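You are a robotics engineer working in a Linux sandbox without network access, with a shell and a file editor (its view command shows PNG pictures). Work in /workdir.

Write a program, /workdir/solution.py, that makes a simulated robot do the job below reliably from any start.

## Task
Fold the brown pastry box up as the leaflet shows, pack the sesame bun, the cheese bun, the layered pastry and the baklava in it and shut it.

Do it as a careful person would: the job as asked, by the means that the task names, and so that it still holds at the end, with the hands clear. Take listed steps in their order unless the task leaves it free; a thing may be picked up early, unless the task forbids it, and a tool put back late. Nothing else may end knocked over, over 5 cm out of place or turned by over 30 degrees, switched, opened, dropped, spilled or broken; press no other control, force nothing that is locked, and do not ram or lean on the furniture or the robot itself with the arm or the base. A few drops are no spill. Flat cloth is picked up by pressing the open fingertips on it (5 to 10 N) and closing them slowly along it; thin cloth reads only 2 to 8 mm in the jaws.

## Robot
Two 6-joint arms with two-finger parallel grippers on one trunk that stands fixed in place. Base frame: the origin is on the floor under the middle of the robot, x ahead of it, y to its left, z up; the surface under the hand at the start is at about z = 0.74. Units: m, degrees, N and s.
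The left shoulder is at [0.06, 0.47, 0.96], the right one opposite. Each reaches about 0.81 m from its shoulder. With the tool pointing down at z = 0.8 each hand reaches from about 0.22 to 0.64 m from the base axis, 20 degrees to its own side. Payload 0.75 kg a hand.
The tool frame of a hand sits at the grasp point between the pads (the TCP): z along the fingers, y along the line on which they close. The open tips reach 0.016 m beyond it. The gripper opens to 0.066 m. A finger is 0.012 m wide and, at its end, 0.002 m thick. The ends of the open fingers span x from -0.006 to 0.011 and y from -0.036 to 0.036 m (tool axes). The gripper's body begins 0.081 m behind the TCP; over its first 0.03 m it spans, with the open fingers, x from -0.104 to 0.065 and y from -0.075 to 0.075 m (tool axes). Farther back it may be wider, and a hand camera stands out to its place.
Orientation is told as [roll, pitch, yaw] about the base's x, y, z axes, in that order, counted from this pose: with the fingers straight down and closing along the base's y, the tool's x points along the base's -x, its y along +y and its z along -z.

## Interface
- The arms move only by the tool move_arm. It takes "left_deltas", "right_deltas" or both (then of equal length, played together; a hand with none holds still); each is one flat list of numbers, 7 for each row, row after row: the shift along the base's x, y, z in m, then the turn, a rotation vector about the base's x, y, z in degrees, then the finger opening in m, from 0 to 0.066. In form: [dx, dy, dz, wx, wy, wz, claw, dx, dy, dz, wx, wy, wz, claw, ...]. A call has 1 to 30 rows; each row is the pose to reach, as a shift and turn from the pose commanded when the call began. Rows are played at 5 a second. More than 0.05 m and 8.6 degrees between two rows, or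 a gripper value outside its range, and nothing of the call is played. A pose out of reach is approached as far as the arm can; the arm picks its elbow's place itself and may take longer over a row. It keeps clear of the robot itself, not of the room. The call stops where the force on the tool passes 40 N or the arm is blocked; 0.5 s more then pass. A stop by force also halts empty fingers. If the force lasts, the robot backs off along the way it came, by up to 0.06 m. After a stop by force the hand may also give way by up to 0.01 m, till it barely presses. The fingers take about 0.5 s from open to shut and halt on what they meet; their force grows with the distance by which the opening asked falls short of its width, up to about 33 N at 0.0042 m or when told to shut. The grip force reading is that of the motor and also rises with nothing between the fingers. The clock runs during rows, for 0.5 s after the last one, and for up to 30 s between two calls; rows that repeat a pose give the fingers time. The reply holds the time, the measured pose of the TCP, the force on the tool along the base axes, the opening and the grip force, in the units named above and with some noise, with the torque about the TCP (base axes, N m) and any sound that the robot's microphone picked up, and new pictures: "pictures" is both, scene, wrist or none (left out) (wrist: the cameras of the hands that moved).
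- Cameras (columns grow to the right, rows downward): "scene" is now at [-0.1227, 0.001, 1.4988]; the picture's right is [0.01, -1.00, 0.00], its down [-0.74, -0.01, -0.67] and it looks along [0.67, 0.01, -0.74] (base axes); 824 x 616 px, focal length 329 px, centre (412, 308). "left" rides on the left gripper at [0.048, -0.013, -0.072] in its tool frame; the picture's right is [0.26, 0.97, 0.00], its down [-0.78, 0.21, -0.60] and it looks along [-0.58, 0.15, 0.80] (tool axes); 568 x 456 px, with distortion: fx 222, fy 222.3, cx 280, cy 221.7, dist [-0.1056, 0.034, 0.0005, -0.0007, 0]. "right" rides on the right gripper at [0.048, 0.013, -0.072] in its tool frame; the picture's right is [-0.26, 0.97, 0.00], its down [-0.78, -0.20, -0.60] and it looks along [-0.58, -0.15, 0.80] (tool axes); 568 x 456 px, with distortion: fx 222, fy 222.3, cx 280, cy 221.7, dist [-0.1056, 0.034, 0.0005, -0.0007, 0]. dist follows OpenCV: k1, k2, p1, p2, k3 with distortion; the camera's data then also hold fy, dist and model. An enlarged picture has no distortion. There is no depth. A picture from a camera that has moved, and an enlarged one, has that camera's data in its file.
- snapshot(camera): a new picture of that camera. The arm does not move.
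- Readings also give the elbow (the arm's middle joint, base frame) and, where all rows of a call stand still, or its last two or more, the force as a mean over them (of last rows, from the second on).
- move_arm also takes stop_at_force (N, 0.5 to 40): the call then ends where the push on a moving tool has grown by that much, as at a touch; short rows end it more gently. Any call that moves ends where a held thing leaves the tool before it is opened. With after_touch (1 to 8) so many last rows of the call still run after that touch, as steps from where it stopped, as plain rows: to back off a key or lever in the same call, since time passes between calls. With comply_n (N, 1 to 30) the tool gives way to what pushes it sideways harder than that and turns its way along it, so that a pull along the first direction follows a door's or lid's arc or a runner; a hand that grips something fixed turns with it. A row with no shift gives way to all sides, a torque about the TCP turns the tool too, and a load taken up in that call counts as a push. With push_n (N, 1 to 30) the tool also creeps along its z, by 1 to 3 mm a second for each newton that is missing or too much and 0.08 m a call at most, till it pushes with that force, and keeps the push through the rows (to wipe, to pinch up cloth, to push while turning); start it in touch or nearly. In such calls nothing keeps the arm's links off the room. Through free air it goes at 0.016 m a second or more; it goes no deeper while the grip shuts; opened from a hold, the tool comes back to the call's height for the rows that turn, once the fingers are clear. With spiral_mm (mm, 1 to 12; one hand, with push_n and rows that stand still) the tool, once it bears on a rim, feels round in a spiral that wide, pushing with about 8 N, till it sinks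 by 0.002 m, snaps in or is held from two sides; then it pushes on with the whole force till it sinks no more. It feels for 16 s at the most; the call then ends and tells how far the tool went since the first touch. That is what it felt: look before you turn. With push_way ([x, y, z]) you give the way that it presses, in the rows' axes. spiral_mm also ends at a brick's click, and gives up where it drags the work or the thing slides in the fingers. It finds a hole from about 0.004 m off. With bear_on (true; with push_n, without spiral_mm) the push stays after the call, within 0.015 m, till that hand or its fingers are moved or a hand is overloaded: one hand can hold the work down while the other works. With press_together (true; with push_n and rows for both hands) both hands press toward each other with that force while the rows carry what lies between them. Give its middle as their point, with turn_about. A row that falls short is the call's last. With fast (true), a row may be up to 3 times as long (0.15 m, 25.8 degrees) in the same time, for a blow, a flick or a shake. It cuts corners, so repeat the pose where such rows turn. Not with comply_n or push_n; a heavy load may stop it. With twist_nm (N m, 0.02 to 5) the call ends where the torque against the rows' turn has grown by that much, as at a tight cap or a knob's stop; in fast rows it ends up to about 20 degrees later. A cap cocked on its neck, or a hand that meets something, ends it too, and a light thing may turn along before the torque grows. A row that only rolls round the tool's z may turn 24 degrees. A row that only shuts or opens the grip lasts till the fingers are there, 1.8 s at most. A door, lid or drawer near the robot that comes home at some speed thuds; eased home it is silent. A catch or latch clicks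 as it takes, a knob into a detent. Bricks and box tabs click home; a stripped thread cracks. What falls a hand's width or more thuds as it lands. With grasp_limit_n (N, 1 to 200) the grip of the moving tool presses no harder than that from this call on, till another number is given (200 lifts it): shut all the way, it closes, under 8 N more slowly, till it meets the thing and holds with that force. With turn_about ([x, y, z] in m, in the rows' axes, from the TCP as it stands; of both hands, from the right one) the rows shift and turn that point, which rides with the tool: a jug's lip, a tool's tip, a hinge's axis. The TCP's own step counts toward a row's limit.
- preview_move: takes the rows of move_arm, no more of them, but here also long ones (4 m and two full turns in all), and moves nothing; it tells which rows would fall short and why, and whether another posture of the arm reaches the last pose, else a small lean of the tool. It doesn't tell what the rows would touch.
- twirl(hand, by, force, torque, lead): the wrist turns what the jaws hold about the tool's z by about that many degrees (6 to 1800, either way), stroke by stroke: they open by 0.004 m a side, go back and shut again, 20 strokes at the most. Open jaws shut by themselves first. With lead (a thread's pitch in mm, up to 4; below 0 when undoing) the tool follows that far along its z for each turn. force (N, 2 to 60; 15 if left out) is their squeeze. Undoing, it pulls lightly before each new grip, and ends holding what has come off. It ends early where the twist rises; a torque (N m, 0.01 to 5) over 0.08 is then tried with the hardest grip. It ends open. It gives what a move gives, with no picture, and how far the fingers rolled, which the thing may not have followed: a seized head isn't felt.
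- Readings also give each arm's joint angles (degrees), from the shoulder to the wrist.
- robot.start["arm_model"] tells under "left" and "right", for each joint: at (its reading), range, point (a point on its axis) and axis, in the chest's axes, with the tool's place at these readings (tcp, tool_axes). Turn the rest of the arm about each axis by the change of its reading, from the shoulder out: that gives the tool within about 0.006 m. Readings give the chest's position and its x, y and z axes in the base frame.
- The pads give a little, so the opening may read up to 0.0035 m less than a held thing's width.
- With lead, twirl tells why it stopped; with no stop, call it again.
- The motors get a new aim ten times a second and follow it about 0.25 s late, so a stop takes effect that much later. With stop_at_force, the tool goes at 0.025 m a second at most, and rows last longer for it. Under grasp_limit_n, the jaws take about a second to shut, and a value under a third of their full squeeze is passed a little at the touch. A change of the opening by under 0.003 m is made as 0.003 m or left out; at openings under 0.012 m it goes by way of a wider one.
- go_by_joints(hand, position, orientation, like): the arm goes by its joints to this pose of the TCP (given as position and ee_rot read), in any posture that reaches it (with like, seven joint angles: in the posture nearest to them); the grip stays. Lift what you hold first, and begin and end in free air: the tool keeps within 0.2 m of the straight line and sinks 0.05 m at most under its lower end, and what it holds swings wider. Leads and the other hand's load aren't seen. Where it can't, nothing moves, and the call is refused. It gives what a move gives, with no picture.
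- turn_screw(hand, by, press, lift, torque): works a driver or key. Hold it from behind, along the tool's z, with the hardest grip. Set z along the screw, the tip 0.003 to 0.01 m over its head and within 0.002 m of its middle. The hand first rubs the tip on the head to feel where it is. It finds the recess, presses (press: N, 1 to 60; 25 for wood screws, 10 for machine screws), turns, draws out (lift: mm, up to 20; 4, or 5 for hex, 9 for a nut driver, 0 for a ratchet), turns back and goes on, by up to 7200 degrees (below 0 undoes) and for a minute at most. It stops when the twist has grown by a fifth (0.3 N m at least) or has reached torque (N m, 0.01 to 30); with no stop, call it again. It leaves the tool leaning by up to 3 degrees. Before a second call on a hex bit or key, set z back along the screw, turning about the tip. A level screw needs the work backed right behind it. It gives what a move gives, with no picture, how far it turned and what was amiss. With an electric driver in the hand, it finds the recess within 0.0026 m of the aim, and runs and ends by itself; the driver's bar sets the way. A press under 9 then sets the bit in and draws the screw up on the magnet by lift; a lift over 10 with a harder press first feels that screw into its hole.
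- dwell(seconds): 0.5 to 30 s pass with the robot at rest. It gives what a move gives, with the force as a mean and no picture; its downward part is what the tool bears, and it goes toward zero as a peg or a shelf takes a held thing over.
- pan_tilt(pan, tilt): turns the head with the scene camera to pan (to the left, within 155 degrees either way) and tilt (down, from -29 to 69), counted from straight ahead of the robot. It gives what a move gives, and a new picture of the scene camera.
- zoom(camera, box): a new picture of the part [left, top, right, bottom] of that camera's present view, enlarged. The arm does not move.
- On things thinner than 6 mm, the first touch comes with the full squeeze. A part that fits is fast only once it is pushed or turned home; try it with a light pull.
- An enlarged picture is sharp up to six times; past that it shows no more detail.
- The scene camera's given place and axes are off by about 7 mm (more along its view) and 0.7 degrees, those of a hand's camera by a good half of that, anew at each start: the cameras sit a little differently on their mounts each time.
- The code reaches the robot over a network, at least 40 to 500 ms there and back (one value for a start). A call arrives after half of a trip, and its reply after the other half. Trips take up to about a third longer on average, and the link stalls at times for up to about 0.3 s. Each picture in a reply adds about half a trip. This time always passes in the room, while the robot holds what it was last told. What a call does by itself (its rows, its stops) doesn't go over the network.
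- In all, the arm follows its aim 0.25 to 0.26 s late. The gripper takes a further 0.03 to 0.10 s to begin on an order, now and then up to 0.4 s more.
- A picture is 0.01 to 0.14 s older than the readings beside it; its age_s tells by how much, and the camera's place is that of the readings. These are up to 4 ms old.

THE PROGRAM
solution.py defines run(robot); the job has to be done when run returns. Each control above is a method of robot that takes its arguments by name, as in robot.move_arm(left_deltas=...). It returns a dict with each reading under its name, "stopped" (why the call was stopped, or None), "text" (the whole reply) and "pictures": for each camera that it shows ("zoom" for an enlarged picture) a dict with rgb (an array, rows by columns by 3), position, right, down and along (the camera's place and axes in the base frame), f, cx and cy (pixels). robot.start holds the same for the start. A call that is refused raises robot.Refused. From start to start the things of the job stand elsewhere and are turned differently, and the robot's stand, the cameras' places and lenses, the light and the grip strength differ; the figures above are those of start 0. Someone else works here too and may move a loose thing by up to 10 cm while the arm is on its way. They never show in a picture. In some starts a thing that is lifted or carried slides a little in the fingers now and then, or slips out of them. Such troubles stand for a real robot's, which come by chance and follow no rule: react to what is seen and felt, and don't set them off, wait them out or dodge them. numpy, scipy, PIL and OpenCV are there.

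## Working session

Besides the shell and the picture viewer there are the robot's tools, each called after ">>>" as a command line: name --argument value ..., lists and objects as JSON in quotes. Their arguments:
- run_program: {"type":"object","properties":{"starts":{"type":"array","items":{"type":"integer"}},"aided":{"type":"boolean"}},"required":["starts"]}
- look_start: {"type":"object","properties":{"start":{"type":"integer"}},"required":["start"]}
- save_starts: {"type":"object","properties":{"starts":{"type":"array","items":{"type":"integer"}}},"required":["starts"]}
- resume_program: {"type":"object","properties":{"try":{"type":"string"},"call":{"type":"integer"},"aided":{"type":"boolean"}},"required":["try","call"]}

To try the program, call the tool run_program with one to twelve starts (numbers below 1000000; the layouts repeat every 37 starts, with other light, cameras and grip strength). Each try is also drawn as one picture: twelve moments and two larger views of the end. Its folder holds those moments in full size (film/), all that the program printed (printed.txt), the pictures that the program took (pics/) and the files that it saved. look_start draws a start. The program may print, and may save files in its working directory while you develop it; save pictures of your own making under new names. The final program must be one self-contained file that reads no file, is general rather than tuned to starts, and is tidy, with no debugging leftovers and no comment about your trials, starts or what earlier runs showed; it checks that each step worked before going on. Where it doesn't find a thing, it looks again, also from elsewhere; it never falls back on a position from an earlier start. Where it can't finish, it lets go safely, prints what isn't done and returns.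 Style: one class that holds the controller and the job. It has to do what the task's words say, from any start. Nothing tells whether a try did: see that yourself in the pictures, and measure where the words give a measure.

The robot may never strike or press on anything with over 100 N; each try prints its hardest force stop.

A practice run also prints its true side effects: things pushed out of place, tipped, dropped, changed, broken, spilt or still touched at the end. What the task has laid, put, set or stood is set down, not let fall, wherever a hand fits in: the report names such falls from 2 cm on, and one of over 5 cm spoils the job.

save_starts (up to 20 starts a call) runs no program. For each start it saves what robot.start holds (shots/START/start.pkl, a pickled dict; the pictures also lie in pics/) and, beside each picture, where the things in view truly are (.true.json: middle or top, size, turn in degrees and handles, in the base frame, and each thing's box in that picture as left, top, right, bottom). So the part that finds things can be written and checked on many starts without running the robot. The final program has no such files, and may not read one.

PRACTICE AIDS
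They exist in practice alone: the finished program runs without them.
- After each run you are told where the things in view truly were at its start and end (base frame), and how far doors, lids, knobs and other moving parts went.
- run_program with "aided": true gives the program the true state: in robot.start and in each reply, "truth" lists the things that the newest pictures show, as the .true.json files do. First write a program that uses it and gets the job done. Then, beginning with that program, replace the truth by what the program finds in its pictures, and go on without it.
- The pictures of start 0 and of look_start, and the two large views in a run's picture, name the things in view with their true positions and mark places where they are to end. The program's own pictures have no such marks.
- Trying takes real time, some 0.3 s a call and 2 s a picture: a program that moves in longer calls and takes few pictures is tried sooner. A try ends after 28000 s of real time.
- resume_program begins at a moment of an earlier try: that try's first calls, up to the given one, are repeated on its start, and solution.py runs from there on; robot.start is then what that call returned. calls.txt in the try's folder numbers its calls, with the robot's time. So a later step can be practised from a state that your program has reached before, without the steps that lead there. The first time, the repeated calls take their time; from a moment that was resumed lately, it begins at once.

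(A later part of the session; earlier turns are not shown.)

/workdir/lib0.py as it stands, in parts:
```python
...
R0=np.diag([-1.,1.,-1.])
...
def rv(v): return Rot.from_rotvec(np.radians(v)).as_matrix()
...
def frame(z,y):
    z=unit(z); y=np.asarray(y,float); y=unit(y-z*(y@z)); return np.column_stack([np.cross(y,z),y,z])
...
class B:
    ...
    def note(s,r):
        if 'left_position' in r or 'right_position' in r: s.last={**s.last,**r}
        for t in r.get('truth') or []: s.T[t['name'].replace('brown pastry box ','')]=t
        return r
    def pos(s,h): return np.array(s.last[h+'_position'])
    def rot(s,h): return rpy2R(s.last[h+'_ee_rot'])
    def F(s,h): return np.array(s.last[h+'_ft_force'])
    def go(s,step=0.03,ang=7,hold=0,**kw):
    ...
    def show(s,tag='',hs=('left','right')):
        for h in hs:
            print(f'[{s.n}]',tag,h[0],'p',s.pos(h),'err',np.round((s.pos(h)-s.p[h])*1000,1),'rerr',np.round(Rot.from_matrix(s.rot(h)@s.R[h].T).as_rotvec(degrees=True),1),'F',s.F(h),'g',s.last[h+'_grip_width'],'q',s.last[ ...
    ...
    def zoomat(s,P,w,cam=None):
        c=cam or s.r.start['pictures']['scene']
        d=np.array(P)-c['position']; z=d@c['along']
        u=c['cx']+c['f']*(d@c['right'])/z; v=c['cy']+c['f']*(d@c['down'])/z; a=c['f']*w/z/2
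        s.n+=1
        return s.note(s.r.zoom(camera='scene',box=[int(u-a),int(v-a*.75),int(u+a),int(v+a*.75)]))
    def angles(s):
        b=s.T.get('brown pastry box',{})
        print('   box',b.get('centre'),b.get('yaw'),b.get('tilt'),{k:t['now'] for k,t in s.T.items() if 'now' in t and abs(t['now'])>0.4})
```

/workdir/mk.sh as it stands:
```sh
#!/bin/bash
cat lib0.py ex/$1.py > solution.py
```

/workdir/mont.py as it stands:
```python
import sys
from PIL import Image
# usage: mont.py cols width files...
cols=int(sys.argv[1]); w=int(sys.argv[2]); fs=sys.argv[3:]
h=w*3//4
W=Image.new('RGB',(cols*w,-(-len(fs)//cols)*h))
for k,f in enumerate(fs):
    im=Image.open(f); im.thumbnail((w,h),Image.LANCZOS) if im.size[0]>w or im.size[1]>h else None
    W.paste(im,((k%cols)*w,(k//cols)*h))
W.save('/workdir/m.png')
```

```bash
cd /workdir; head -24 runs/004_start0/printed.txt | cut -c1-400; ls runs/004_start0/pics
```

```text
[1]  l p [0.3576 0.1901 0.8049] err [-2.4  0.1  4.9] rerr [-0.9 -0.2  0.1] F [0.2 0.1 1.3] g 0.0 q [43.0, 25.5, 0.0, 106.5, 0.7, 47.3, 42.6]
[1]  r p [ 0.2703 -0.0521  0.903 ] err [ 0.3 -2.1  3. ] rerr [ 0.1 -0.5  0.1] F [ 1.1 -0.1  1.4] g 0.066 q [68.1, 16.8, 0.0, 100.9, -15.8, 46.6, 75.6]
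{'stopped': None, 'text': 'right hand would fall short: row 1 (row 1: joint 2 at its end (1 is at the shoulder); short by 0.309 m and 0.0 degrees; no clear posture reaches the last pose from here)', 'right hand would fall short': 'row 1 (row 1: joint 2 at its end (1 is at the shoulder); short by 0.309 m and 0.0 degrees; no clear posture reaches the last pose from here)', 'pictures': {}}
[2]  l p [0.3575 0.1905 0.7798] err [-2.5  0.5  4.8] rerr [-0.9 -0.3  0.2] F [-0.2 -1.4  0.9] g 0.0 q [43.0, 28.7, 0.0, 107.1, 0.7, 43.4, 42.6]
[3] 0.770 l p [0.3577 0.1906 0.7746] err [-2.3  0.6  4.6] rerr [-0.9 -0.2  0.2] F [0.5 0.4 1.8] g 0.0 q [43.0, 29.4, 0.0, 107.1, 0.7, 42.7, 42.6]
[4] 0.766 l p [0.3572 0.1909 0.7711] err [-2.8  0.9  5.1] rerr [-0.8 -0.2  0.2] F [ 0.6 -0.1  1.2] g 0.0 q [43.0, 29.9, 0.0, 107.2, 0.8, 42.3, 42.5]
[5] 0.762 l p [0.3577 0.1907 0.768 ] err [-2.3  0.7  6. ] rerr [-0.9 -0.2  0.2] F [-0.6 -0.3  1.1] g 0.0 q [42.9, 30.3, 0.0, 107.2, 0.8, 41.8, 42.5]
[6] 0.758 l p [0.3574 0.191  0.7632] err [-2.6  1.   5.2] rerr [-0.8 -0.2  0.2] F [-0.8  0.6  1.6] g 0.0 q [42.9, 31.0, 0.0, 107.2, 0.8, 41.2, 42.5]
[7] 0.754 l p [0.3575 0.1909 0.7594] err [-2.5  0.9  5.4] rerr [-0.9 -0.2  0.2] F [-0.1 -1.1  0.8] g 0.0 q [42.9, 31.5, 0.0, 107.3, 0.8, 40.5, 42.5]
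[8] 0.750 l p [0.3572 0.1914 0.7575] err [-2.8  1.4  7.5] rerr [-0.8 -0.2  0.2] F [-3.   1.8  9.1] g 0.0 q [42.9, 31.8, 0.0, 107.3, 0.8, 40.3, 42.4]
[9] 0.746 l p [0.3574 0.1914 0.7575] err [-2.6  1.4 11.5] rerr [-0.8 -0.2  0.2] F [-5.6  4.5 16.9] g 0.0 q [42.9, 31.8, 0.0, 107.3, 0.8, 40.3, 42.4]
[10] 0.742 l p [0.3577 0.1912 0.7575] err [-2.3  1.2 15.5] rerr [-0.9 -0.2  0.2] F [-6.3  7.5 25. ] g 0.0 q [42.9, 31.8, 0.0, 107.3, 0.8, 40.2, 42.4]
[11] 0.738 l p [0.3582 0.1907 0.7574] err [-1.8  0.7 19.4] rerr [-1.1 -0.4  0.2] F [-8.3  8.5 31. ] g 0.0 q [42.9, 31.8, 0.0, 107.3, 0.9, 40.0, 42.3]
[14] 0.742 l p [0.3584 0.1905 0.7574] err [-1.6  0.5 15.4] rerr [-1.1 -0.4  0.2] F [-6.5  6.2 23.3] g 0.0 q [42.9, 31.8, 0.0, 107.3, 0.9, 40.0, 42.3]
[15] 0.746 l p [0.3584 0.1904 0.7574] err [-1.6  0.4 11.4] rerr [-1.1 -0.4  0.2] F [-5.   4.3 16.2] g 0.0 q [42.9, 31.8, 0.0, 107.2, 0.9, 39.9, 42.3]
[16] 0.750 l p [0.3583 0.1903 0.7575] err [-1.7  0.3  7.5] rerr [-1.1 -0.4  0.2] F [-1.9  0.   8.7] g 0.0 q [42.9, 31.8, 0.0, 107.2, 1.0, 40.0, 42.3]
[17] 0.754 l p [0.3577 0.1909 0.7575] err [-2.3  0.9  3.5] rerr [-1.  -0.2  0.2] F [ 0.3 -0.8  2.3] g 0.0 q [42.9, 31.8, 0.0, 107.2, 1.0, 40.2, 42.3]
[18] 0.758 l p [0.3558 0.1926 0.7573] err [-4.2  2.6 -0.7] rerr [-0.5  0.4  0.1] F [ 1.1 -0.8 -0.6] g 0.0 q [42.9, 31.8, 0.0, 107.2, 0.9, 41.0, 42.2]
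[19] 0.762 l p [0.3543 0.1943 0.7575] err [-5.7  4.3 -4.5] rerr [-0.1  0.8  0.1] F [ 2.1 -1.1 -3. ] g 0.0 q [42.9, 31.8, 0.0, 107.2, 0.9, 41.5, 42.2]
[20] 0.766 l p [0.3544 0.1941 0.7616] err [-5.6  4.1 -4.4] rerr [-0.   0.8  0.1] F [ 2.4 -1.5 -2.9] g 0.0 q [42.9, 31.2, 0.0, 107.3, 0.9, 42.2, 42.2]
[21] 0.770 l p [0.3539 0.1944 0.7653] err [-6.1  4.4 -4.7] rerr [-0.   0.9  0.1] F [ 0.6 -0.9 -3.6] g 0.0 q [42.9, 30.7, 0.0, 107.3, 0.9, 42.8, 42.2]
[22] 0.774 l p [0.3539 0.1943 0.7692] err [-6.1  4.3 -4.8] rerr [-0.   0.9  0.1] F [ 1.4 -1.7 -2.8] g 0.0 q [42.8, 30.1, 0.0, 107.2, 0.9, 43.3, 42.2]
STOPPED stopped in row 2 (left hand): the force on the tool changed by as much as was asked; the commanded pose now lies on the row's line, as far along as the tool got
t: 31.6
000_left.json
000_left.png
000_right.json
000_right.png
000_scene.json
000_scene.png
016_zoom.json
016_zoom.png
017_left.json
017_left.png
```

```bash
cd /workdir
cat > ex/a3.py <<'E'
def run(robot):
    b=B(robot)
    Rl=frame([0,-0.35,-1],[-1,0,0]); Rr=frame([0.12,0.4,-1],[1,0,0])
    print(Rl,Rr)
    def tcp(tip,R,g=0.066,s=-1): return np.array(tip)-R@[0,s*g/2,0.016]
    b.go(left=([0.41,0.215,0.80],Rl,0.066),right=(tcp([0.245,0.085,0.80],Rr),Rr,0.066),hold=2); b.show()
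    b.go(left=([0.41,0.215,0.748],),right=(tcp([0.245,0.085,0.738],Rr),),hold=2,step=0.015); b.show()
    b.zoomat([0.3,0.12,0.77],0.25)
    for x in (0.255,0.262,0.268):
        b.go(right=(tcp([x,0.085,0.739],Rr),),hold=2,step=0.005); b.show('',['right'])
    b.zoomat([0.27,0.1,0.75],0.15); b.angles()
    for a,r in [(10,0.045),(20,0.044),(35,0.043),(60,0.04),(90,0.04),(110,0.04),(130,0.04)]:
        t=np.radians(a)
        b.go(right=(tcp([0.313-r*np.cos(t),0.085,0.7415+r*np.sin(t)],Rr),),hold=2,step=0.005); b.show(str(a),['right'])
        b.zoomat([0.33,0.12,0.77],0.3); b.angles()
    b.go(right=(b.p['right']+[-0.01,0,0.07],),hold=2,step=0.01)
    b.zoomat([0.33,0.12,0.77],0.3); b.angles()
    b.note(robot.dwell(seconds=10))
    b.zoomat([0.33,0.12,0.77],0.3); b.angles()
E
./mk.sh a3
```

```text
(no output)
```

>>> run_program --starts '[0]' --aided true

```text
start 0: the program ran to its end; ended at 36 s after 25 calls; force stops 0; side effects: pastry box is still touched; picture: runs/005_start0/film.png
truly, at the start (base frame, m): brown pastry box middle [0.399, 0.134, 0.741], turned 0.0 degrees; sesame bun middle [0.601, -0.232, 0.759], turned 80.0 degrees; brown pastry box inside top [0.399, 0.135, 0.743], turned 0.0 degrees; cheese bun middle [0.514, -0.133, 0.759], turned 80.0 degrees; layered pastry middle [0.616, -0.151, 0.757], turned 80.0 degrees; baklava middle [0.499, -0.214, 0.756], turned 80.0 degrees; brown pastry box left side middle [0.286, 0.133, 0.741], turned to 0.0 degrees (shut 90.0, open 0.0); brown pastry box inner wall middle [0.401, -0.044, 0.741], turned to -0.0 degrees (shut 90.0, open 0.0); brown pastry box left front ear middle [0.287, 0.015, 0.741], turned to -0.0 degrees (shut 90.0, open 0.0); brown pastry box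 wall top middle [0.401, -0.014, 0.741], turned to -0.0 degrees (shut 90.0, open 0.0); brown pastry box front wall middle [0.4, 0.015, 0.741], turned to -0.0 degrees (shut 90.0, open 0.0); brown pastry box left back ear middle [0.286, 0.25, 0.741], turned to 0.0 degrees (shut 90.0, open 0.0); pastry pan middle [0.558, -0.183, 0.744], turned 80.0 degrees; brown pastry box back wall middle [0.399, 0.252, 0.741], turned to -0.0 degrees (shut 90.0, open 0.0); brown pastry box right front ear middle [0.513, 0.017, 0.741], turned to -0.0 degrees (shut 90.0, open 0.0); brown pastry box right side middle [0.513, 0.135, 0.741], turned to 0.0 degrees (shut 90.0, open 0.0)
truly, at the end (base frame, m): brown pastry box middle [0.4, 0.133, 0.741], turned 0.0 degrees; sesame bun middle [0.601, -0.232, 0.759], turned 80.0 degrees; brown pastry box inside top [0.4, 0.135, 0.743], turned 0.0 degrees; cheese bun middle [0.514, -0.133, 0.759], turned 80.0 degrees; layered pastry middle [0.616, -0.151, 0.757], turned 80.0 degrees; baklava middle [0.499, -0.214, 0.756], turned 80.0 degrees; brown pastry box back wall middle [0.4, 0.251, 0.741], turned to 0.0 degrees (shut 90.0, open 0.0); brown pastry box right back ear middle [0.513, 0.251, 0.741], turned to 0.0 degrees (shut 90.0, open 0.0); brown pastry box front wall middle [0.401, 0.015, 0.742], turned to -0.0 degrees (shut 90.0, open 0.0); brown pastry box left back ear middle [0.287, 0.25, 0.741], turned to 0.0 degrees (shut 90.0, open 0.0); brown pastry box right side middle [0.514, 0.134, 0.742], turned to 0.0 degrees (shut 90.0, open 0.0); brown pastry box left front ear middle [0.288, 0.015, 0.742], turned to -0.0 degrees (shut 90.0, open 0.0); brown pastry box left side middle [0.287, 0.132, 0.741], turned to 0.0 degrees (shut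 90.0, open 0.0); brown pastry box wall top middle [0.401, -0.015, 0.742], turned to 0.0 degrees (shut 90.0, open 0.0); brown pastry box lid middle [0.399, 0.364, 0.742], turned to -0.0 degrees (shut 90.0, open 0.0); brown pastry box inner wall middle [0.402, -0.045, 0.742], turned to -0.0 degrees (shut 90.0, open 0.0)
truly, parts that move: brown pastry box left side turns from 90 (shut) to 0 (open) degrees: 0 at the start, 0 to 0 on the way, 0 at the end; brown pastry box inner wall turns from 90 (shut) to 0 (open) degrees: -0 at the start, -0 to -0 on the way, -0 at the end; brown pastry box left front ear turns from 90 (shut) to 0 (open) degrees: -0 at the start, -0 to -0 on the way, -0 at the end; brown pastry box wall top turns from 90 (shut) to 0 (open) degrees: -0 at the start, -0 to -0 on the way, 0 at the end; brown pastry box front wall turns from 90 (shut) to 0 (open) degrees: -0 at the start, -0 to -0 on the way, -0 at the end; brown pastry box left back ear turns from 90 (shut) to 0 (open) degrees: 0 at the start, 0 to 0 on the way, 0 at the end; brown pastry box back wall turns from 90 (shut) to 0 (open) degrees: -0 at the start, -0 to -0 on the way, 0 at the end; brown pastry box right front ear turns from 90 (shut) to 0 (open) degrees: -0 at the start, -0 to -0 on the way, -0 at the end
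9285 -0.0411  0.3691]
 [ 0.3714  0.1028 -0.9228]]
[1]  l p [0.4065 0.2154 0.8046] err [-3.5  0.4  4.6] rerr [ 1.  -0.8 -0.2] F [-0.2  0.7  1.2] g 0.066 q [29.1, 25.2, 0.0, 109.7, 25.9, 38.2, 99.1]
[1]  r p [0.2749 0.0705 0.8141] err [-1.1 -7.2 -4.1] rerr [-2.3 -0.2 -0.2] F [-1.4 -6.2  0.6] g 0.066 q [68.0, 42.4, 0.0, 75.5, 1.5, 41.6, 158.2]
[2]  l p [0.4074 0.2154 0.757 ] err [-2.6  0.4  9. ] rerr [ 0.7 -0.6  0.4] F [-2.5  2.2 10.1] g 0.066 q [28.9, 32.1, 0.0, 109.9, 31.2, 32.0, 93.4]
[2]  r p [0.2767 0.0738 0.7569] err [ 0.7 -3.9  0.7] rerr [-1.6 -0.6 -0.4] F [-0.1  0.2  1.7] g 0.066 q [68.0, 48.9, 0.0, 75.5, 1.5, 34.3, 158.2]
[4]  r p [0.278  0.0747 0.7565] err [-8.  -3.  -0.7] rerr [-1.9 -0.3  0.2] F [-3.7 -6.4  4.1] g 0.066 q [67.8, 49.3, 0.0, 74.6, 2.2, 35.1, 157.1]
[5]  r p [0.2814 0.076  0.7566] err [-11.6  -1.7  -0.6] rerr [-1.9 -0.3  0.5] F [-4.1 -6.4  4.4] g 0.0657 q [67.4, 49.7, 0.0, 73.7, 2.5, 35.6, 156.2]
[6]  r p [0.2822 0.0768 0.7568] err [-16.8  -0.9  -0.4] rerr [-2.2 -0.1  0.9] F [ -8.2 -10.8   8.5] g 0.066 q [67.3, 50.1, 0.0, 72.9, 3.0, 36.5, 155.4]
   box [0.4, 0.133, 0.741] 0.0 0 {}
[8] 10 r p [0.2821 0.0762 0.7569] err [-17.6  -1.5 -10.6] rerr [-2.5  0.1  0.9] F [-4.4 -0.6 -0.3] g 0.066 q [67.2, 50.1, 0.0, 72.7, 3.1, 37.1, 155.3]
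   box [0.4, 0.133, 0.741] 0.0 0 {}
[10] 20 r p [0.2822 0.0741 0.7578] err [-20.5  -3.6 -16.9] rerr [-3.2  0.6  0.8] F [-5.5 -0.7 -2.6] g 0.066 q [67.1, 50.1, 0.0, 72.3, 3.3, 38.3, 155.1]
   box [0.4, 0.133, 0.741] 0.0 0 {}
[12] 35 r p [0.282  0.073  0.7606] err [-26.8  -4.7 -23.7] rerr [-4.   1.1  1.4] F [-4.8 -1.1 -4.8] g 0.066 q [67.0, 50.0, 0.0, 71.6, 3.7, 40.0, 154.3]
   box [0.4, 0.133, 0.741] 0.0 0 {}
[14] 60 r p [0.3194 0.0678 0.7758] err [ -4.6  -9.9 -18.5] rerr [-3.4  0.4 -0.4] F [-0.3 -1.3 -1.3] g 0.066 q [63.4, 49.9, 0.0, 68.6, 3.8, 42.4, 152.5]
   box [0.4, 0.133, 0.741] 0.0 0 {}
[16] 90 r p [0.3398 0.0728 0.795 ] err [-4.2 -4.9 -4.7] rerr [-2.2 -0.2 -0.3] F [-4.  -5.3  1.4] g 0.066 q [61.7, 50.1, 0.0, 64.6, 4.6, 45.0, 150.4]
   box [0.4, 0.133, 0.741] 0.0 0 {}
[18] 110 r p [0.3526 0.0724 0.7923] err [-5.1 -5.3 -4.9] rerr [-2.2 -0.1 -0.4] F [-4.5 -5.4  0.4] g 0.066 q [60.5, 51.7, 0.0, 61.9, 5.2, 46.3, 148.9]
   box [0.4, 0.133, 0.741] 0.0 0 {}
[20] 130 r p [0.3649 0.0737 0.7852] err [-4.8 -4.  -5.1] rerr [-2.2 -0.  -0.3] F [-4.4 -7.1  1.1] g 0.066 q [59.4, 54.0, 0.0, 58.8, 5.6, 47.1, 147.7]
   box [0.4, 0.133, 0.741] 0.0 0 {}
   box [0.4, 0.133, 0.741] 0.0 0 {}
   box [0.4, 0.133, 0.741] 0.0 0 {}
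```

```bash
cd /workdir/runs/005_start0/pics; python3 /workdir/mont.py 2 824 $(ls *zoom.png | sed -n '1p;2p;4p;5p')
```

```text
(no output)
```

View /workdir/m.png

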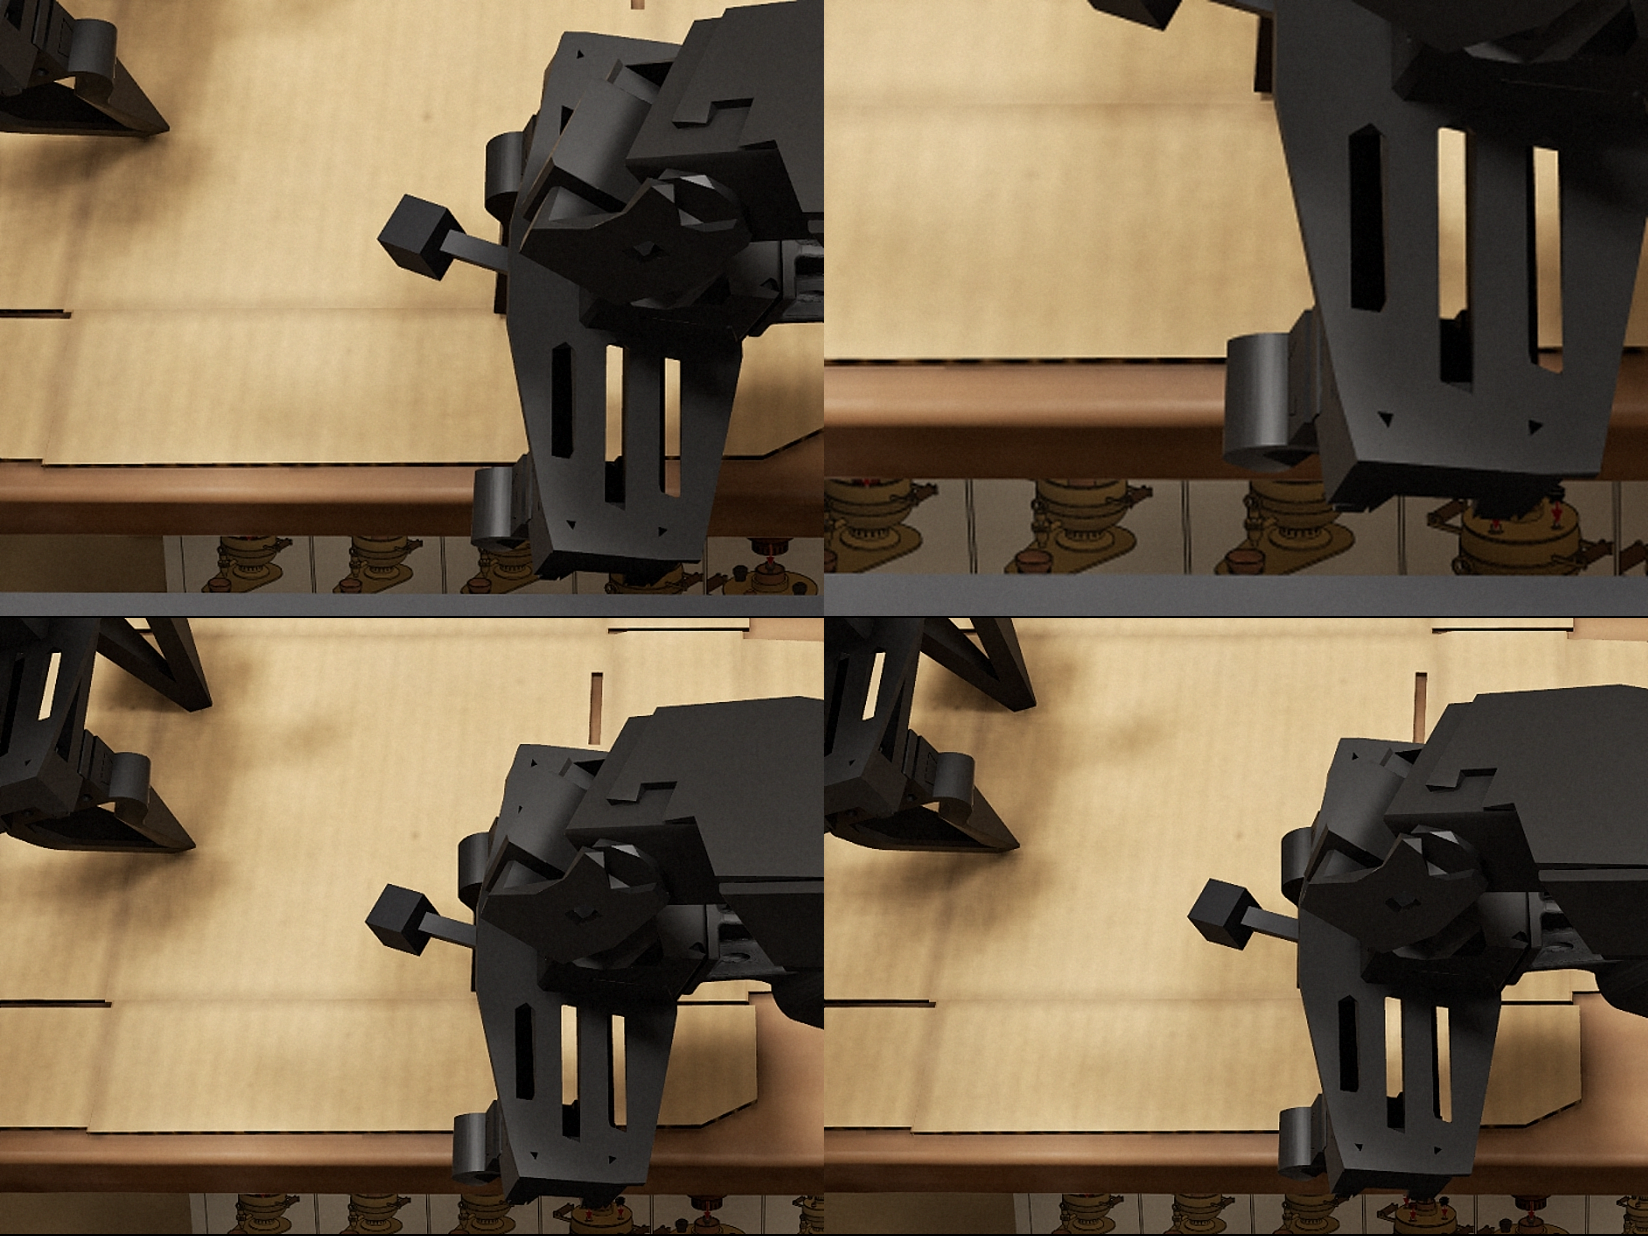

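```bash
cd /workdir; cat >> lib0.py <<'E'
SG={'left':-1,'right':1}
def Rz(a): c,s=np.cos(a),np.sin(a); return np.array([[c,-s,0],[s,c,0],[0,0,1.]])
def Ry(a): c,s=np.cos(a),np.sin(a); return np.array([[c,0,s],[0,1.,0],[-s,0,c]])
def Rx(a): c,s=np.cos(a),np.sin(a); return np.array([[1.,0,0],[0,c,-s],[0,s,c]])
LIM=np.radians([[-175,175],[-104,70],[2,178],[-175,175],[-105,126],[-175,175]])
def fk(h,q):
    s=SG[h]; A=Rz(s*q[0]); R=A@Ry(q[1]+q[2])@Rz(s*q[3])@Ry(q[4])@Rz(s*q[5])
    return np.array([0.06,-0.47*s,0.96])+A@(Ry(q[1])@[0.06,0,0.3]+Ry(q[1]+q[2])@[0,0,0.3])+R[:,2]*0.1997,R
def ik(h,p,R,near=None):
    s=SG[h]; w=np.array(p)-R[:,2]*0.1997-[0.06,-0.47*s,0.96]
    az=np.arctan2(w[1],w[0]); r=np.hypot(w[0],w[1]); d=np.hypot(r,w[2]); a=np.hypot(0.06,0.3); o=np.arctan2(0.06,0.3)
    if d>a+0.3: return None
    el=np.arccos((d*d-a*a-0.09)/(0.6*a)); up=np.arctan2(r,w[2])-np.arctan2(0.3*np.sin(el),a+0.3*np.cos(el))
    M=(Rz(az)@Ry(up+el)).T@R
    q5=np.arccos(np.clip(M[2,2],-1,1)); q4=np.arctan2(M[1,2],M[0,2]); q6=np.arctan2(M[2,1],-M[2,0])
    q=np.array([s*az,up-o,el+o,s*q4,q5,s*q6])
    if near is not None:
        alt=q+[0,0,0,np.pi,-2*q5,np.pi]
        C=[near+(c-near+np.pi)%(2*np.pi)-np.pi for c in (q,alt)]
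        q=min(C,key=lambda c:np.abs(c-near).sum())
    return q
def jq(r,h): return np.radians(np.array(r[h+'_joint angles'])[[0,1,3,4,5,6]])
E
cat > ex/a4.py <<'E'
import pickle
def run(robot):
    b=B(robot); rng=np.random.default_rng(1); log=[]
    def rec(): log.append({h:(b.p[h].copy(),b.R[h].copy(),b.pos(h),b.rot(h),jq(b.last,h),b.F(h),np.array(b.last[h+'_torque'])) for h in SG})
    rec()
    def ok(h,p,R):
        for t in np.linspace(0,1,8):
            Rt=rv(Rot.from_matrix(R@b.R[h].T).as_rotvec(degrees=True)*t)@b.R[h]
            q=ik(h,b.p[h]*(1-t)+np.array(p)*t,Rt)
            if q is None or (q<LIM[:,0]+0.15).any() or (q>LIM[:,1]-0.15).any() or (t==1 and (q[4]<0.3 or q[2]<0.7)) or q[4]<0.2: return False
        return True
    for i in range(120):
        W={}
        for h in SG:
            for k in range(2000):
                if i%3==0:
                    p=np.array([rng.uniform(0.28,0.46),-SG[h]*rng.uniform(0.13,0.35),rng.uniform(0.82,0.92)])
                    R=rv([rng.uniform(-35,35),rng.uniform(-30,30),0])@rv([0,0,rng.uniform(-90,90)])@R0
                else:
                    p=b.p[h]+rng.normal(0,0.012,3); R=rv(rng.normal(0,3,3))@b.R[h]
                    if p[2]<0.81 or abs(p[1])<0.12 or p[0]>0.47 or p[0]<0.27: continue
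                if ok(h,p,R): break
            else: p,R=b.p[h],b.R[h]
            W[h]=(p,R)
        r=b.go(**W,hold=1); rec()
        if r['stopped']: print(i,r['stopped'])
    pickle.dump(log,open('log.pkl','wb'))
E
./mk.sh a4
```

```text
(no output)
```

>>> run_program --starts '[0,7]' --aided true

```text
start 0: the program ran to its end; ended at 222 s after 120 calls; force stops 0; side effects: none; picture: runs/006_start0/film.png
truly, at the start (base frame, m): brown pastry box middle [0.399, 0.134, 0.741], turned 0.0 degrees; sesame bun middle [0.601, -0.232, 0.759], turned 80.0 degrees; brown pastry box inside top [0.399, 0.135, 0.743], turned 0.0 degrees; cheese bun middle [0.514, -0.133, 0.759], turned 80.0 degrees; layered pastry middle [0.616, -0.151, 0.757], turned 80.0 degrees; baklava middle [0.499, -0.214, 0.756], turned 80.0 degrees; brown pastry box left side middle [0.286, 0.133, 0.741], turned to 0.0 degrees (shut 90.0, open 0.0); brown pastry box inner wall middle [0.401, -0.044, 0.741], turned to -0.0 degrees (shut 90.0, open 0.0); brown pastry box left front ear middle [0.287, 0.015, 0.741], turned to -0.0 degrees (shut 90.0, open 0.0); brown pastry box wall top middle [0.401, -0.014, 0.741], turned to -0.0 degrees (shut 90.0, open 0.0); brown pastry box front wall middle [0.4, 0.015, 0.741], turned to -0.0 degrees (shut 90.0, open 0.0); brown pastry box left back ear middle [0.286, 0.25, 0.741], turned to 0.0 degrees (shut 90.0, open 0.0); pastry pan middle [0.558, -0.183, 0.744], turned 80.0 degrees; brown pastry box back wall middle [0.399, 0.252, 0.741], turned to -0.0 degrees (shut 90.0, open 0.0); brown pastry box right front ear middle [0.513, 0.017, 0.741], turned to -0.0 degrees (shut 90.0, open 0.0); brown pastry box right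 side middle [0.513, 0.135, 0.741], turned to 0.0 degrees (shut 90.0, open 0.0)
truly, at the end (base frame, m): brown pastry box middle [0.399, 0.134, 0.741], turned 0.0 degrees; sesame bun middle [0.601, -0.232, 0.759], turned 80.0 degrees; brown pastry box inside top [0.399, 0.135, 0.743], turned 0.0 degrees; cheese bun middle [0.514, -0.133, 0.759], turned 80.0 degrees; layered pastry middle [0.616, -0.151, 0.757], turned 80.0 degrees; baklava middle [0.499, -0.214, 0.756], turned 80.0 degrees; brown pastry box back wall middle [0.399, 0.252, 0.741], turned to -0.0 degrees (shut 90.0, open 0.0); brown pastry box right side middle [0.513, 0.135, 0.741], turned to 0.0 degrees (shut 90.0, open 0.0); brown pastry box inner wall middle [0.401, -0.044, 0.741], turned to -0.0 degrees (shut 90.0, open 0.0); brown pastry box wall top middle [0.401, -0.014, 0.741], turned to -0.0 degrees (shut 90.0, open 0.0); brown pastry box right back ear middle [0.512, 0.252, 0.741], turned to 0.0 degrees (shut 90.0, open 0.0); brown pastry box left side middle [0.286, 0.133, 0.741], turned to 0.0 degrees (shut 90.0, open 0.0); brown pastry box front wall middle [0.4, 0.015, 0.741], turned to -0.0 degrees (shut 90.0, open 0.0); pastry pan middle [0.558, -0.183, 0.744], turned 80.0 degrees; brown pastry box left back ear middle [0.286, 0.25, 0.741], turned to 0.0 degrees (shut 90.0, open 0.0); brown pastry box right front ear middle [0.513, 0.017, 0.741], turned to -0.0 degrees (shut 90.0, open 0.0)
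truly, parts that move: brown pastry box left side turns from 90 (shut) to 0 (open) degrees: 0 at the start, 0 to 0 on the way, 0 at the end; brown pastry box inner wall turns from 90 (shut) to 0 (open) degrees: -0 at the start, -0 to -0 on the way, -0 at the end; brown pastry box left front ear turns from 90 (shut) to 0 (open) degrees: -0 at the start, -0 to -0 on the way, -0 at the end; brown pastry box wall top turns from 90 (shut) to 0 (open) degrees: -0 at the start, -0 to -0 on the way, -0 at the end; brown pastry box front wall turns from 90 (shut) to 0 (open) degrees: -0 at the start, -0 to -0 on the way, -0 at the end; brown pastry box left back ear turns from 90 (shut) to 0 (open) degrees: 0 at the start, 0 to 0 on the way, 0 at the end; brown pastry box back wall turns from 90 (shut) to 0 (open) degrees: -0 at the start, -0 to -0 on the way, -0 at the end; brown pastry box right front ear turns from 90 (shut) to 0 (open) degrees: -0 at the start, -0 to -0 on the way, -0 at the end

start 7: the program ran to its end; ended at 240 s after 120 calls; force stops 0; side effects: none; picture: runs/006_start7/film.png
truly, at the start (base frame, m): brown pastry box middle [0.502, 0.209, 0.741], turned 5.0 degrees; sesame bun middle [0.556, -0.139, 0.759], turned 137.0 degrees; brown pastry box inside top [0.502, 0.211, 0.743], turned 5.0 degrees; cheese bun middle [0.425, -0.159, 0.759], turned 137.0 degrees; layered pastry middle [0.496, -0.083, 0.757], turned 137.0 degrees; baklava middle [0.484, -0.215, 0.756], turned 137.0 degrees; brown pastry box left front ear middle [0.401, 0.082, 0.741], turned to -0.0 degrees (shut 90.0, open 0.0); brown pastry box left side middle [0.39, 0.199, 0.741], turned to 0.0 degrees (shut 90.0, open 0.0); brown pastry box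 front wall middle [0.514, 0.092, 0.741], turned to -0.0 degrees (shut 90.0, open 0.0); brown pastry box wall top middle [0.517, 0.062, 0.741], turned to -0.0 degrees (shut 90.0, open 0.0); brown pastry box inner wall middle [0.519, 0.033, 0.741], turned to -0.0 degrees (shut 90.0, open 0.0); brown pastry box left back ear middle [0.379, 0.316, 0.741], turned to 0.0 degrees (shut 90.0, open 0.0); pastry pan middle [0.49, -0.149, 0.744], turned 137.0 degrees; brown pastry box back wall middle [0.491, 0.327, 0.741], turned to -0.0 degrees (shut 90.0, open 0.0); brown pastry box right front ear middle [0.626, 0.103, 0.741], turned to -0.0 degrees (shut 90.0, open 0.0); brown pastry box right side middle [0.615, 0.22, 0.741], turned to 0.0 degrees (shut 90.0, open 0.0)
truly, at the end (base frame, m): brown pastry box middle [0.502, 0.209, 0.741], turned 5.0 degrees; sesame bun middle [0.556, -0.139, 0.759], turned 137.0 degrees; brown pastry box inside top [0.502, 0.211, 0.743], turned 5.0 degrees; cheese bun middle [0.425, -0.159, 0.759], turned 137.0 degrees; layered pastry middle [0.496, -0.083, 0.757], turned 137.0 degrees; baklava middle [0.484, -0.215, 0.756], turned 137.0 degrees; brown pastry box left side middle [0.39, 0.199, 0.741], turned to 0.0 degrees (shut 90.0, open 0.0); brown pastry box left front ear middle [0.401, 0.082, 0.741], turned to -0.0 degrees (shut 90.0, open 0.0); pastry pan middle [0.49, -0.149, 0.744], turned 137.0 degrees; brown pastry box front wall middle [0.514, 0.092, 0.741], turned to -0.0 degrees (shut 90.0, open 0.0); brown pastry box wall top middle [0.517, 0.062, 0.741], turned to -0.0 degrees (shut 90.0, open 0.0); brown pastry box left back ear middle [0.379, 0.316, 0.741], turned to 0.0 degrees (shut 90.0, open 0.0); brown pastry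 box inner wall middle [0.519, 0.033, 0.741], turned to -0.0 degrees (shut 90.0, open 0.0); brown pastry box back wall middle [0.491, 0.327, 0.741], turned to -0.0 degrees (shut 90.0, open 0.0); brown pastry box right side middle [0.615, 0.22, 0.741], turned to 0.0 degrees (shut 90.0, open 0.0); brown pastry box right front ear middle [0.626, 0.103, 0.741], turned to -0.0 degrees (shut 90.0, open 0.0)
truly, parts that move: brown pastry box left front ear turns from 90 (shut) to 0 (open) degrees: -0 at the start, -0 to -0 on the way, -0 at the end; brown pastry box left side turns from 90 (shut) to 0 (open) degrees: 0 at the start, 0 to 0 on the way, 0 at the end; brown pastry box front wall turns from 90 (shut) to 0 (open) degrees: -0 at the start, -0 to -0 on the way, -0 at the end; brown pastry box wall top turns from 90 (shut) to 0 (open) degrees: -0 at the start, -0 to -0 on the way, -0 at the end; brown pastry box inner wall turns from 90 (shut) to 0 (open) degrees: -0 at the start, -0 to -0 on the way, -0 at the end; brown pastry box left back ear turns from 90 (shut) to 0 (open) degrees: 0 at the start, 0 to 0 on the way, 0 at the end; brown pastry box back wall turns from 90 (shut) to 0 (open) degrees: -0 at the start, -0 to -0 on the way, -0 at the end; brown pastry box right front ear turns from 90 (shut) to 0 (open) degrees: -0 at the start, -0 to -0 on the way, -0 at the end
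```

```bash
cd /workdir; ls runs/006_start0 runs/006_start7; cat > an1.py <<'E'
from lib0 import *
import pickle
from PIL import Image, ImageDraw
W=Image.new('RGB',(1500,1000),'white'); D=ImageDraw.Draw(W)
for ri,run in enumerate(['006_start0','006_start7']):
  L=pickle.load(open(f'runs/{run}/log.pkl','rb'))
  for hi,h in enumerate(SG):
    qr=np.array([l[h][4] for l in L]); qc=np.array([ik(h,l[h][0],l[h][1],l[h][4]) for l in L])
    qp=np.array([ik(h,l[h][2],l[h][3],l[h][4]) for l in L])
    print(run,h,'ik(read)-q',np.degrees(qp-qr).mean(0),np.degrees(qp-qr).std(0))
    e=np.degrees(qr-qc)[1:]; d=np.degrees(qc[1:]-qr[:-1])
    for j in range(6):
        m=d[:,j]>2; n=d[:,j]<-2
        print('  j',j+1,'up %.2f+-%.2f  down %.2f+-%.2f'%(e[m,j].mean(),e[m,j].std(),e[n,j].mean(),e[n,j].std()))
        cx,cy=125+250*j,125+250*(ri*2+hi)
        D.line([cx-120,cy,cx+120,cy],'gray');D.line([cx,cy-120,cx,cy+120],'gray')
        for a,b in zip(d[:,j],e[:,j]):
            x=cx+np.clip(a*20,-118,118); y=cy-np.clip(b*60,-118,118); D.ellipse([x-2,y-2,x+2,y+2],'red')
W.save('m.png')
E
python3 an1.py
```

```text
runs/006_start0:
calls.txt
film
film.png
log.pkl
pics
printed.txt
solution.py

runs/006_start7:
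calls.txt
film
film.png
log.pkl
pics
printed.txt
solution.py
006_start0 left ik(read)-q [-0.0007 -0.0835  0.1169 -0.0118 -0.0518  0.0492] [0.036  0.0418 0.0512 0.0598 0.0565 0.0644]
  j 1 up -0.39+-0.47  down 0.17+-0.52
  j 2 up -0.91+-0.45  down 0.22+-0.75
  j 3 up 0.07+-0.59  down 1.05+-0.62
  j 4 up -0.03+-1.01  down 0.75+-1.07
  j 5 up -0.04+-0.70  down 0.66+-0.85
  j 6 up -0.89+-1.11  down 0.06+-0.91
006_start0 right ik(read)-q [ 0.0001 -0.0815  0.1079 -0.005  -0.0461  0.0406] [0.0352 0.0397 0.0484 0.0726 0.0624 0.0694]
  j 1 up -0.37+-0.47  down 0.17+-0.48
  j 2 up -0.66+-0.44  down 0.28+-0.56
  j 3 up -0.09+-0.47  down 0.88+-0.47
  j 4 up -0.20+-1.31  down 0.50+-1.01
  j 5 up 0.26+-0.70  down 0.74+-0.84
  j 6 up -0.56+-1.10  down 0.10+-1.28
006_start7 left ik(read)-q [ 0.0013 -0.0849  0.1188 -0.0145 -0.0461  0.05  ] [0.0347 0.0384 0.0486 0.0498 0.0514 0.0506]
  j 1 up -0.27+-0.46  down 0.31+-0.51
  j 2 up -0.89+-0.37  down 0.35+-0.73
  j 3 up -0.29+-0.57  down 0.67+-0.54
  j 4 up -0.13+-1.03  down 0.68+-1.05
  j 5 up 0.23+-0.67  down 0.85+-0.78
  j 6 up -0.88+-1.10  down 0.09+-0.99
006_start7 right ik(read)-q [ 0.0032 -0.0818  0.1131  0.0073 -0.05    0.0307] [0.0327 0.0452 0.0574 0.0738 0.0587 0.0819]
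  j 1 up -0.50+-0.44  down 0.13+-0.47
  j 2 up -0.79+-0.41  down 0.25+-0.55
  j 3 up -0.02+-0.51  down 1.08+-0.48
  j 4 up -0.17+-1.29  down 0.57+-1.03
  j 5 up 0.22+-0.75  down 0.82+-0.93
  j 6 up -0.72+-1.11  down 0.14+-1.17
```

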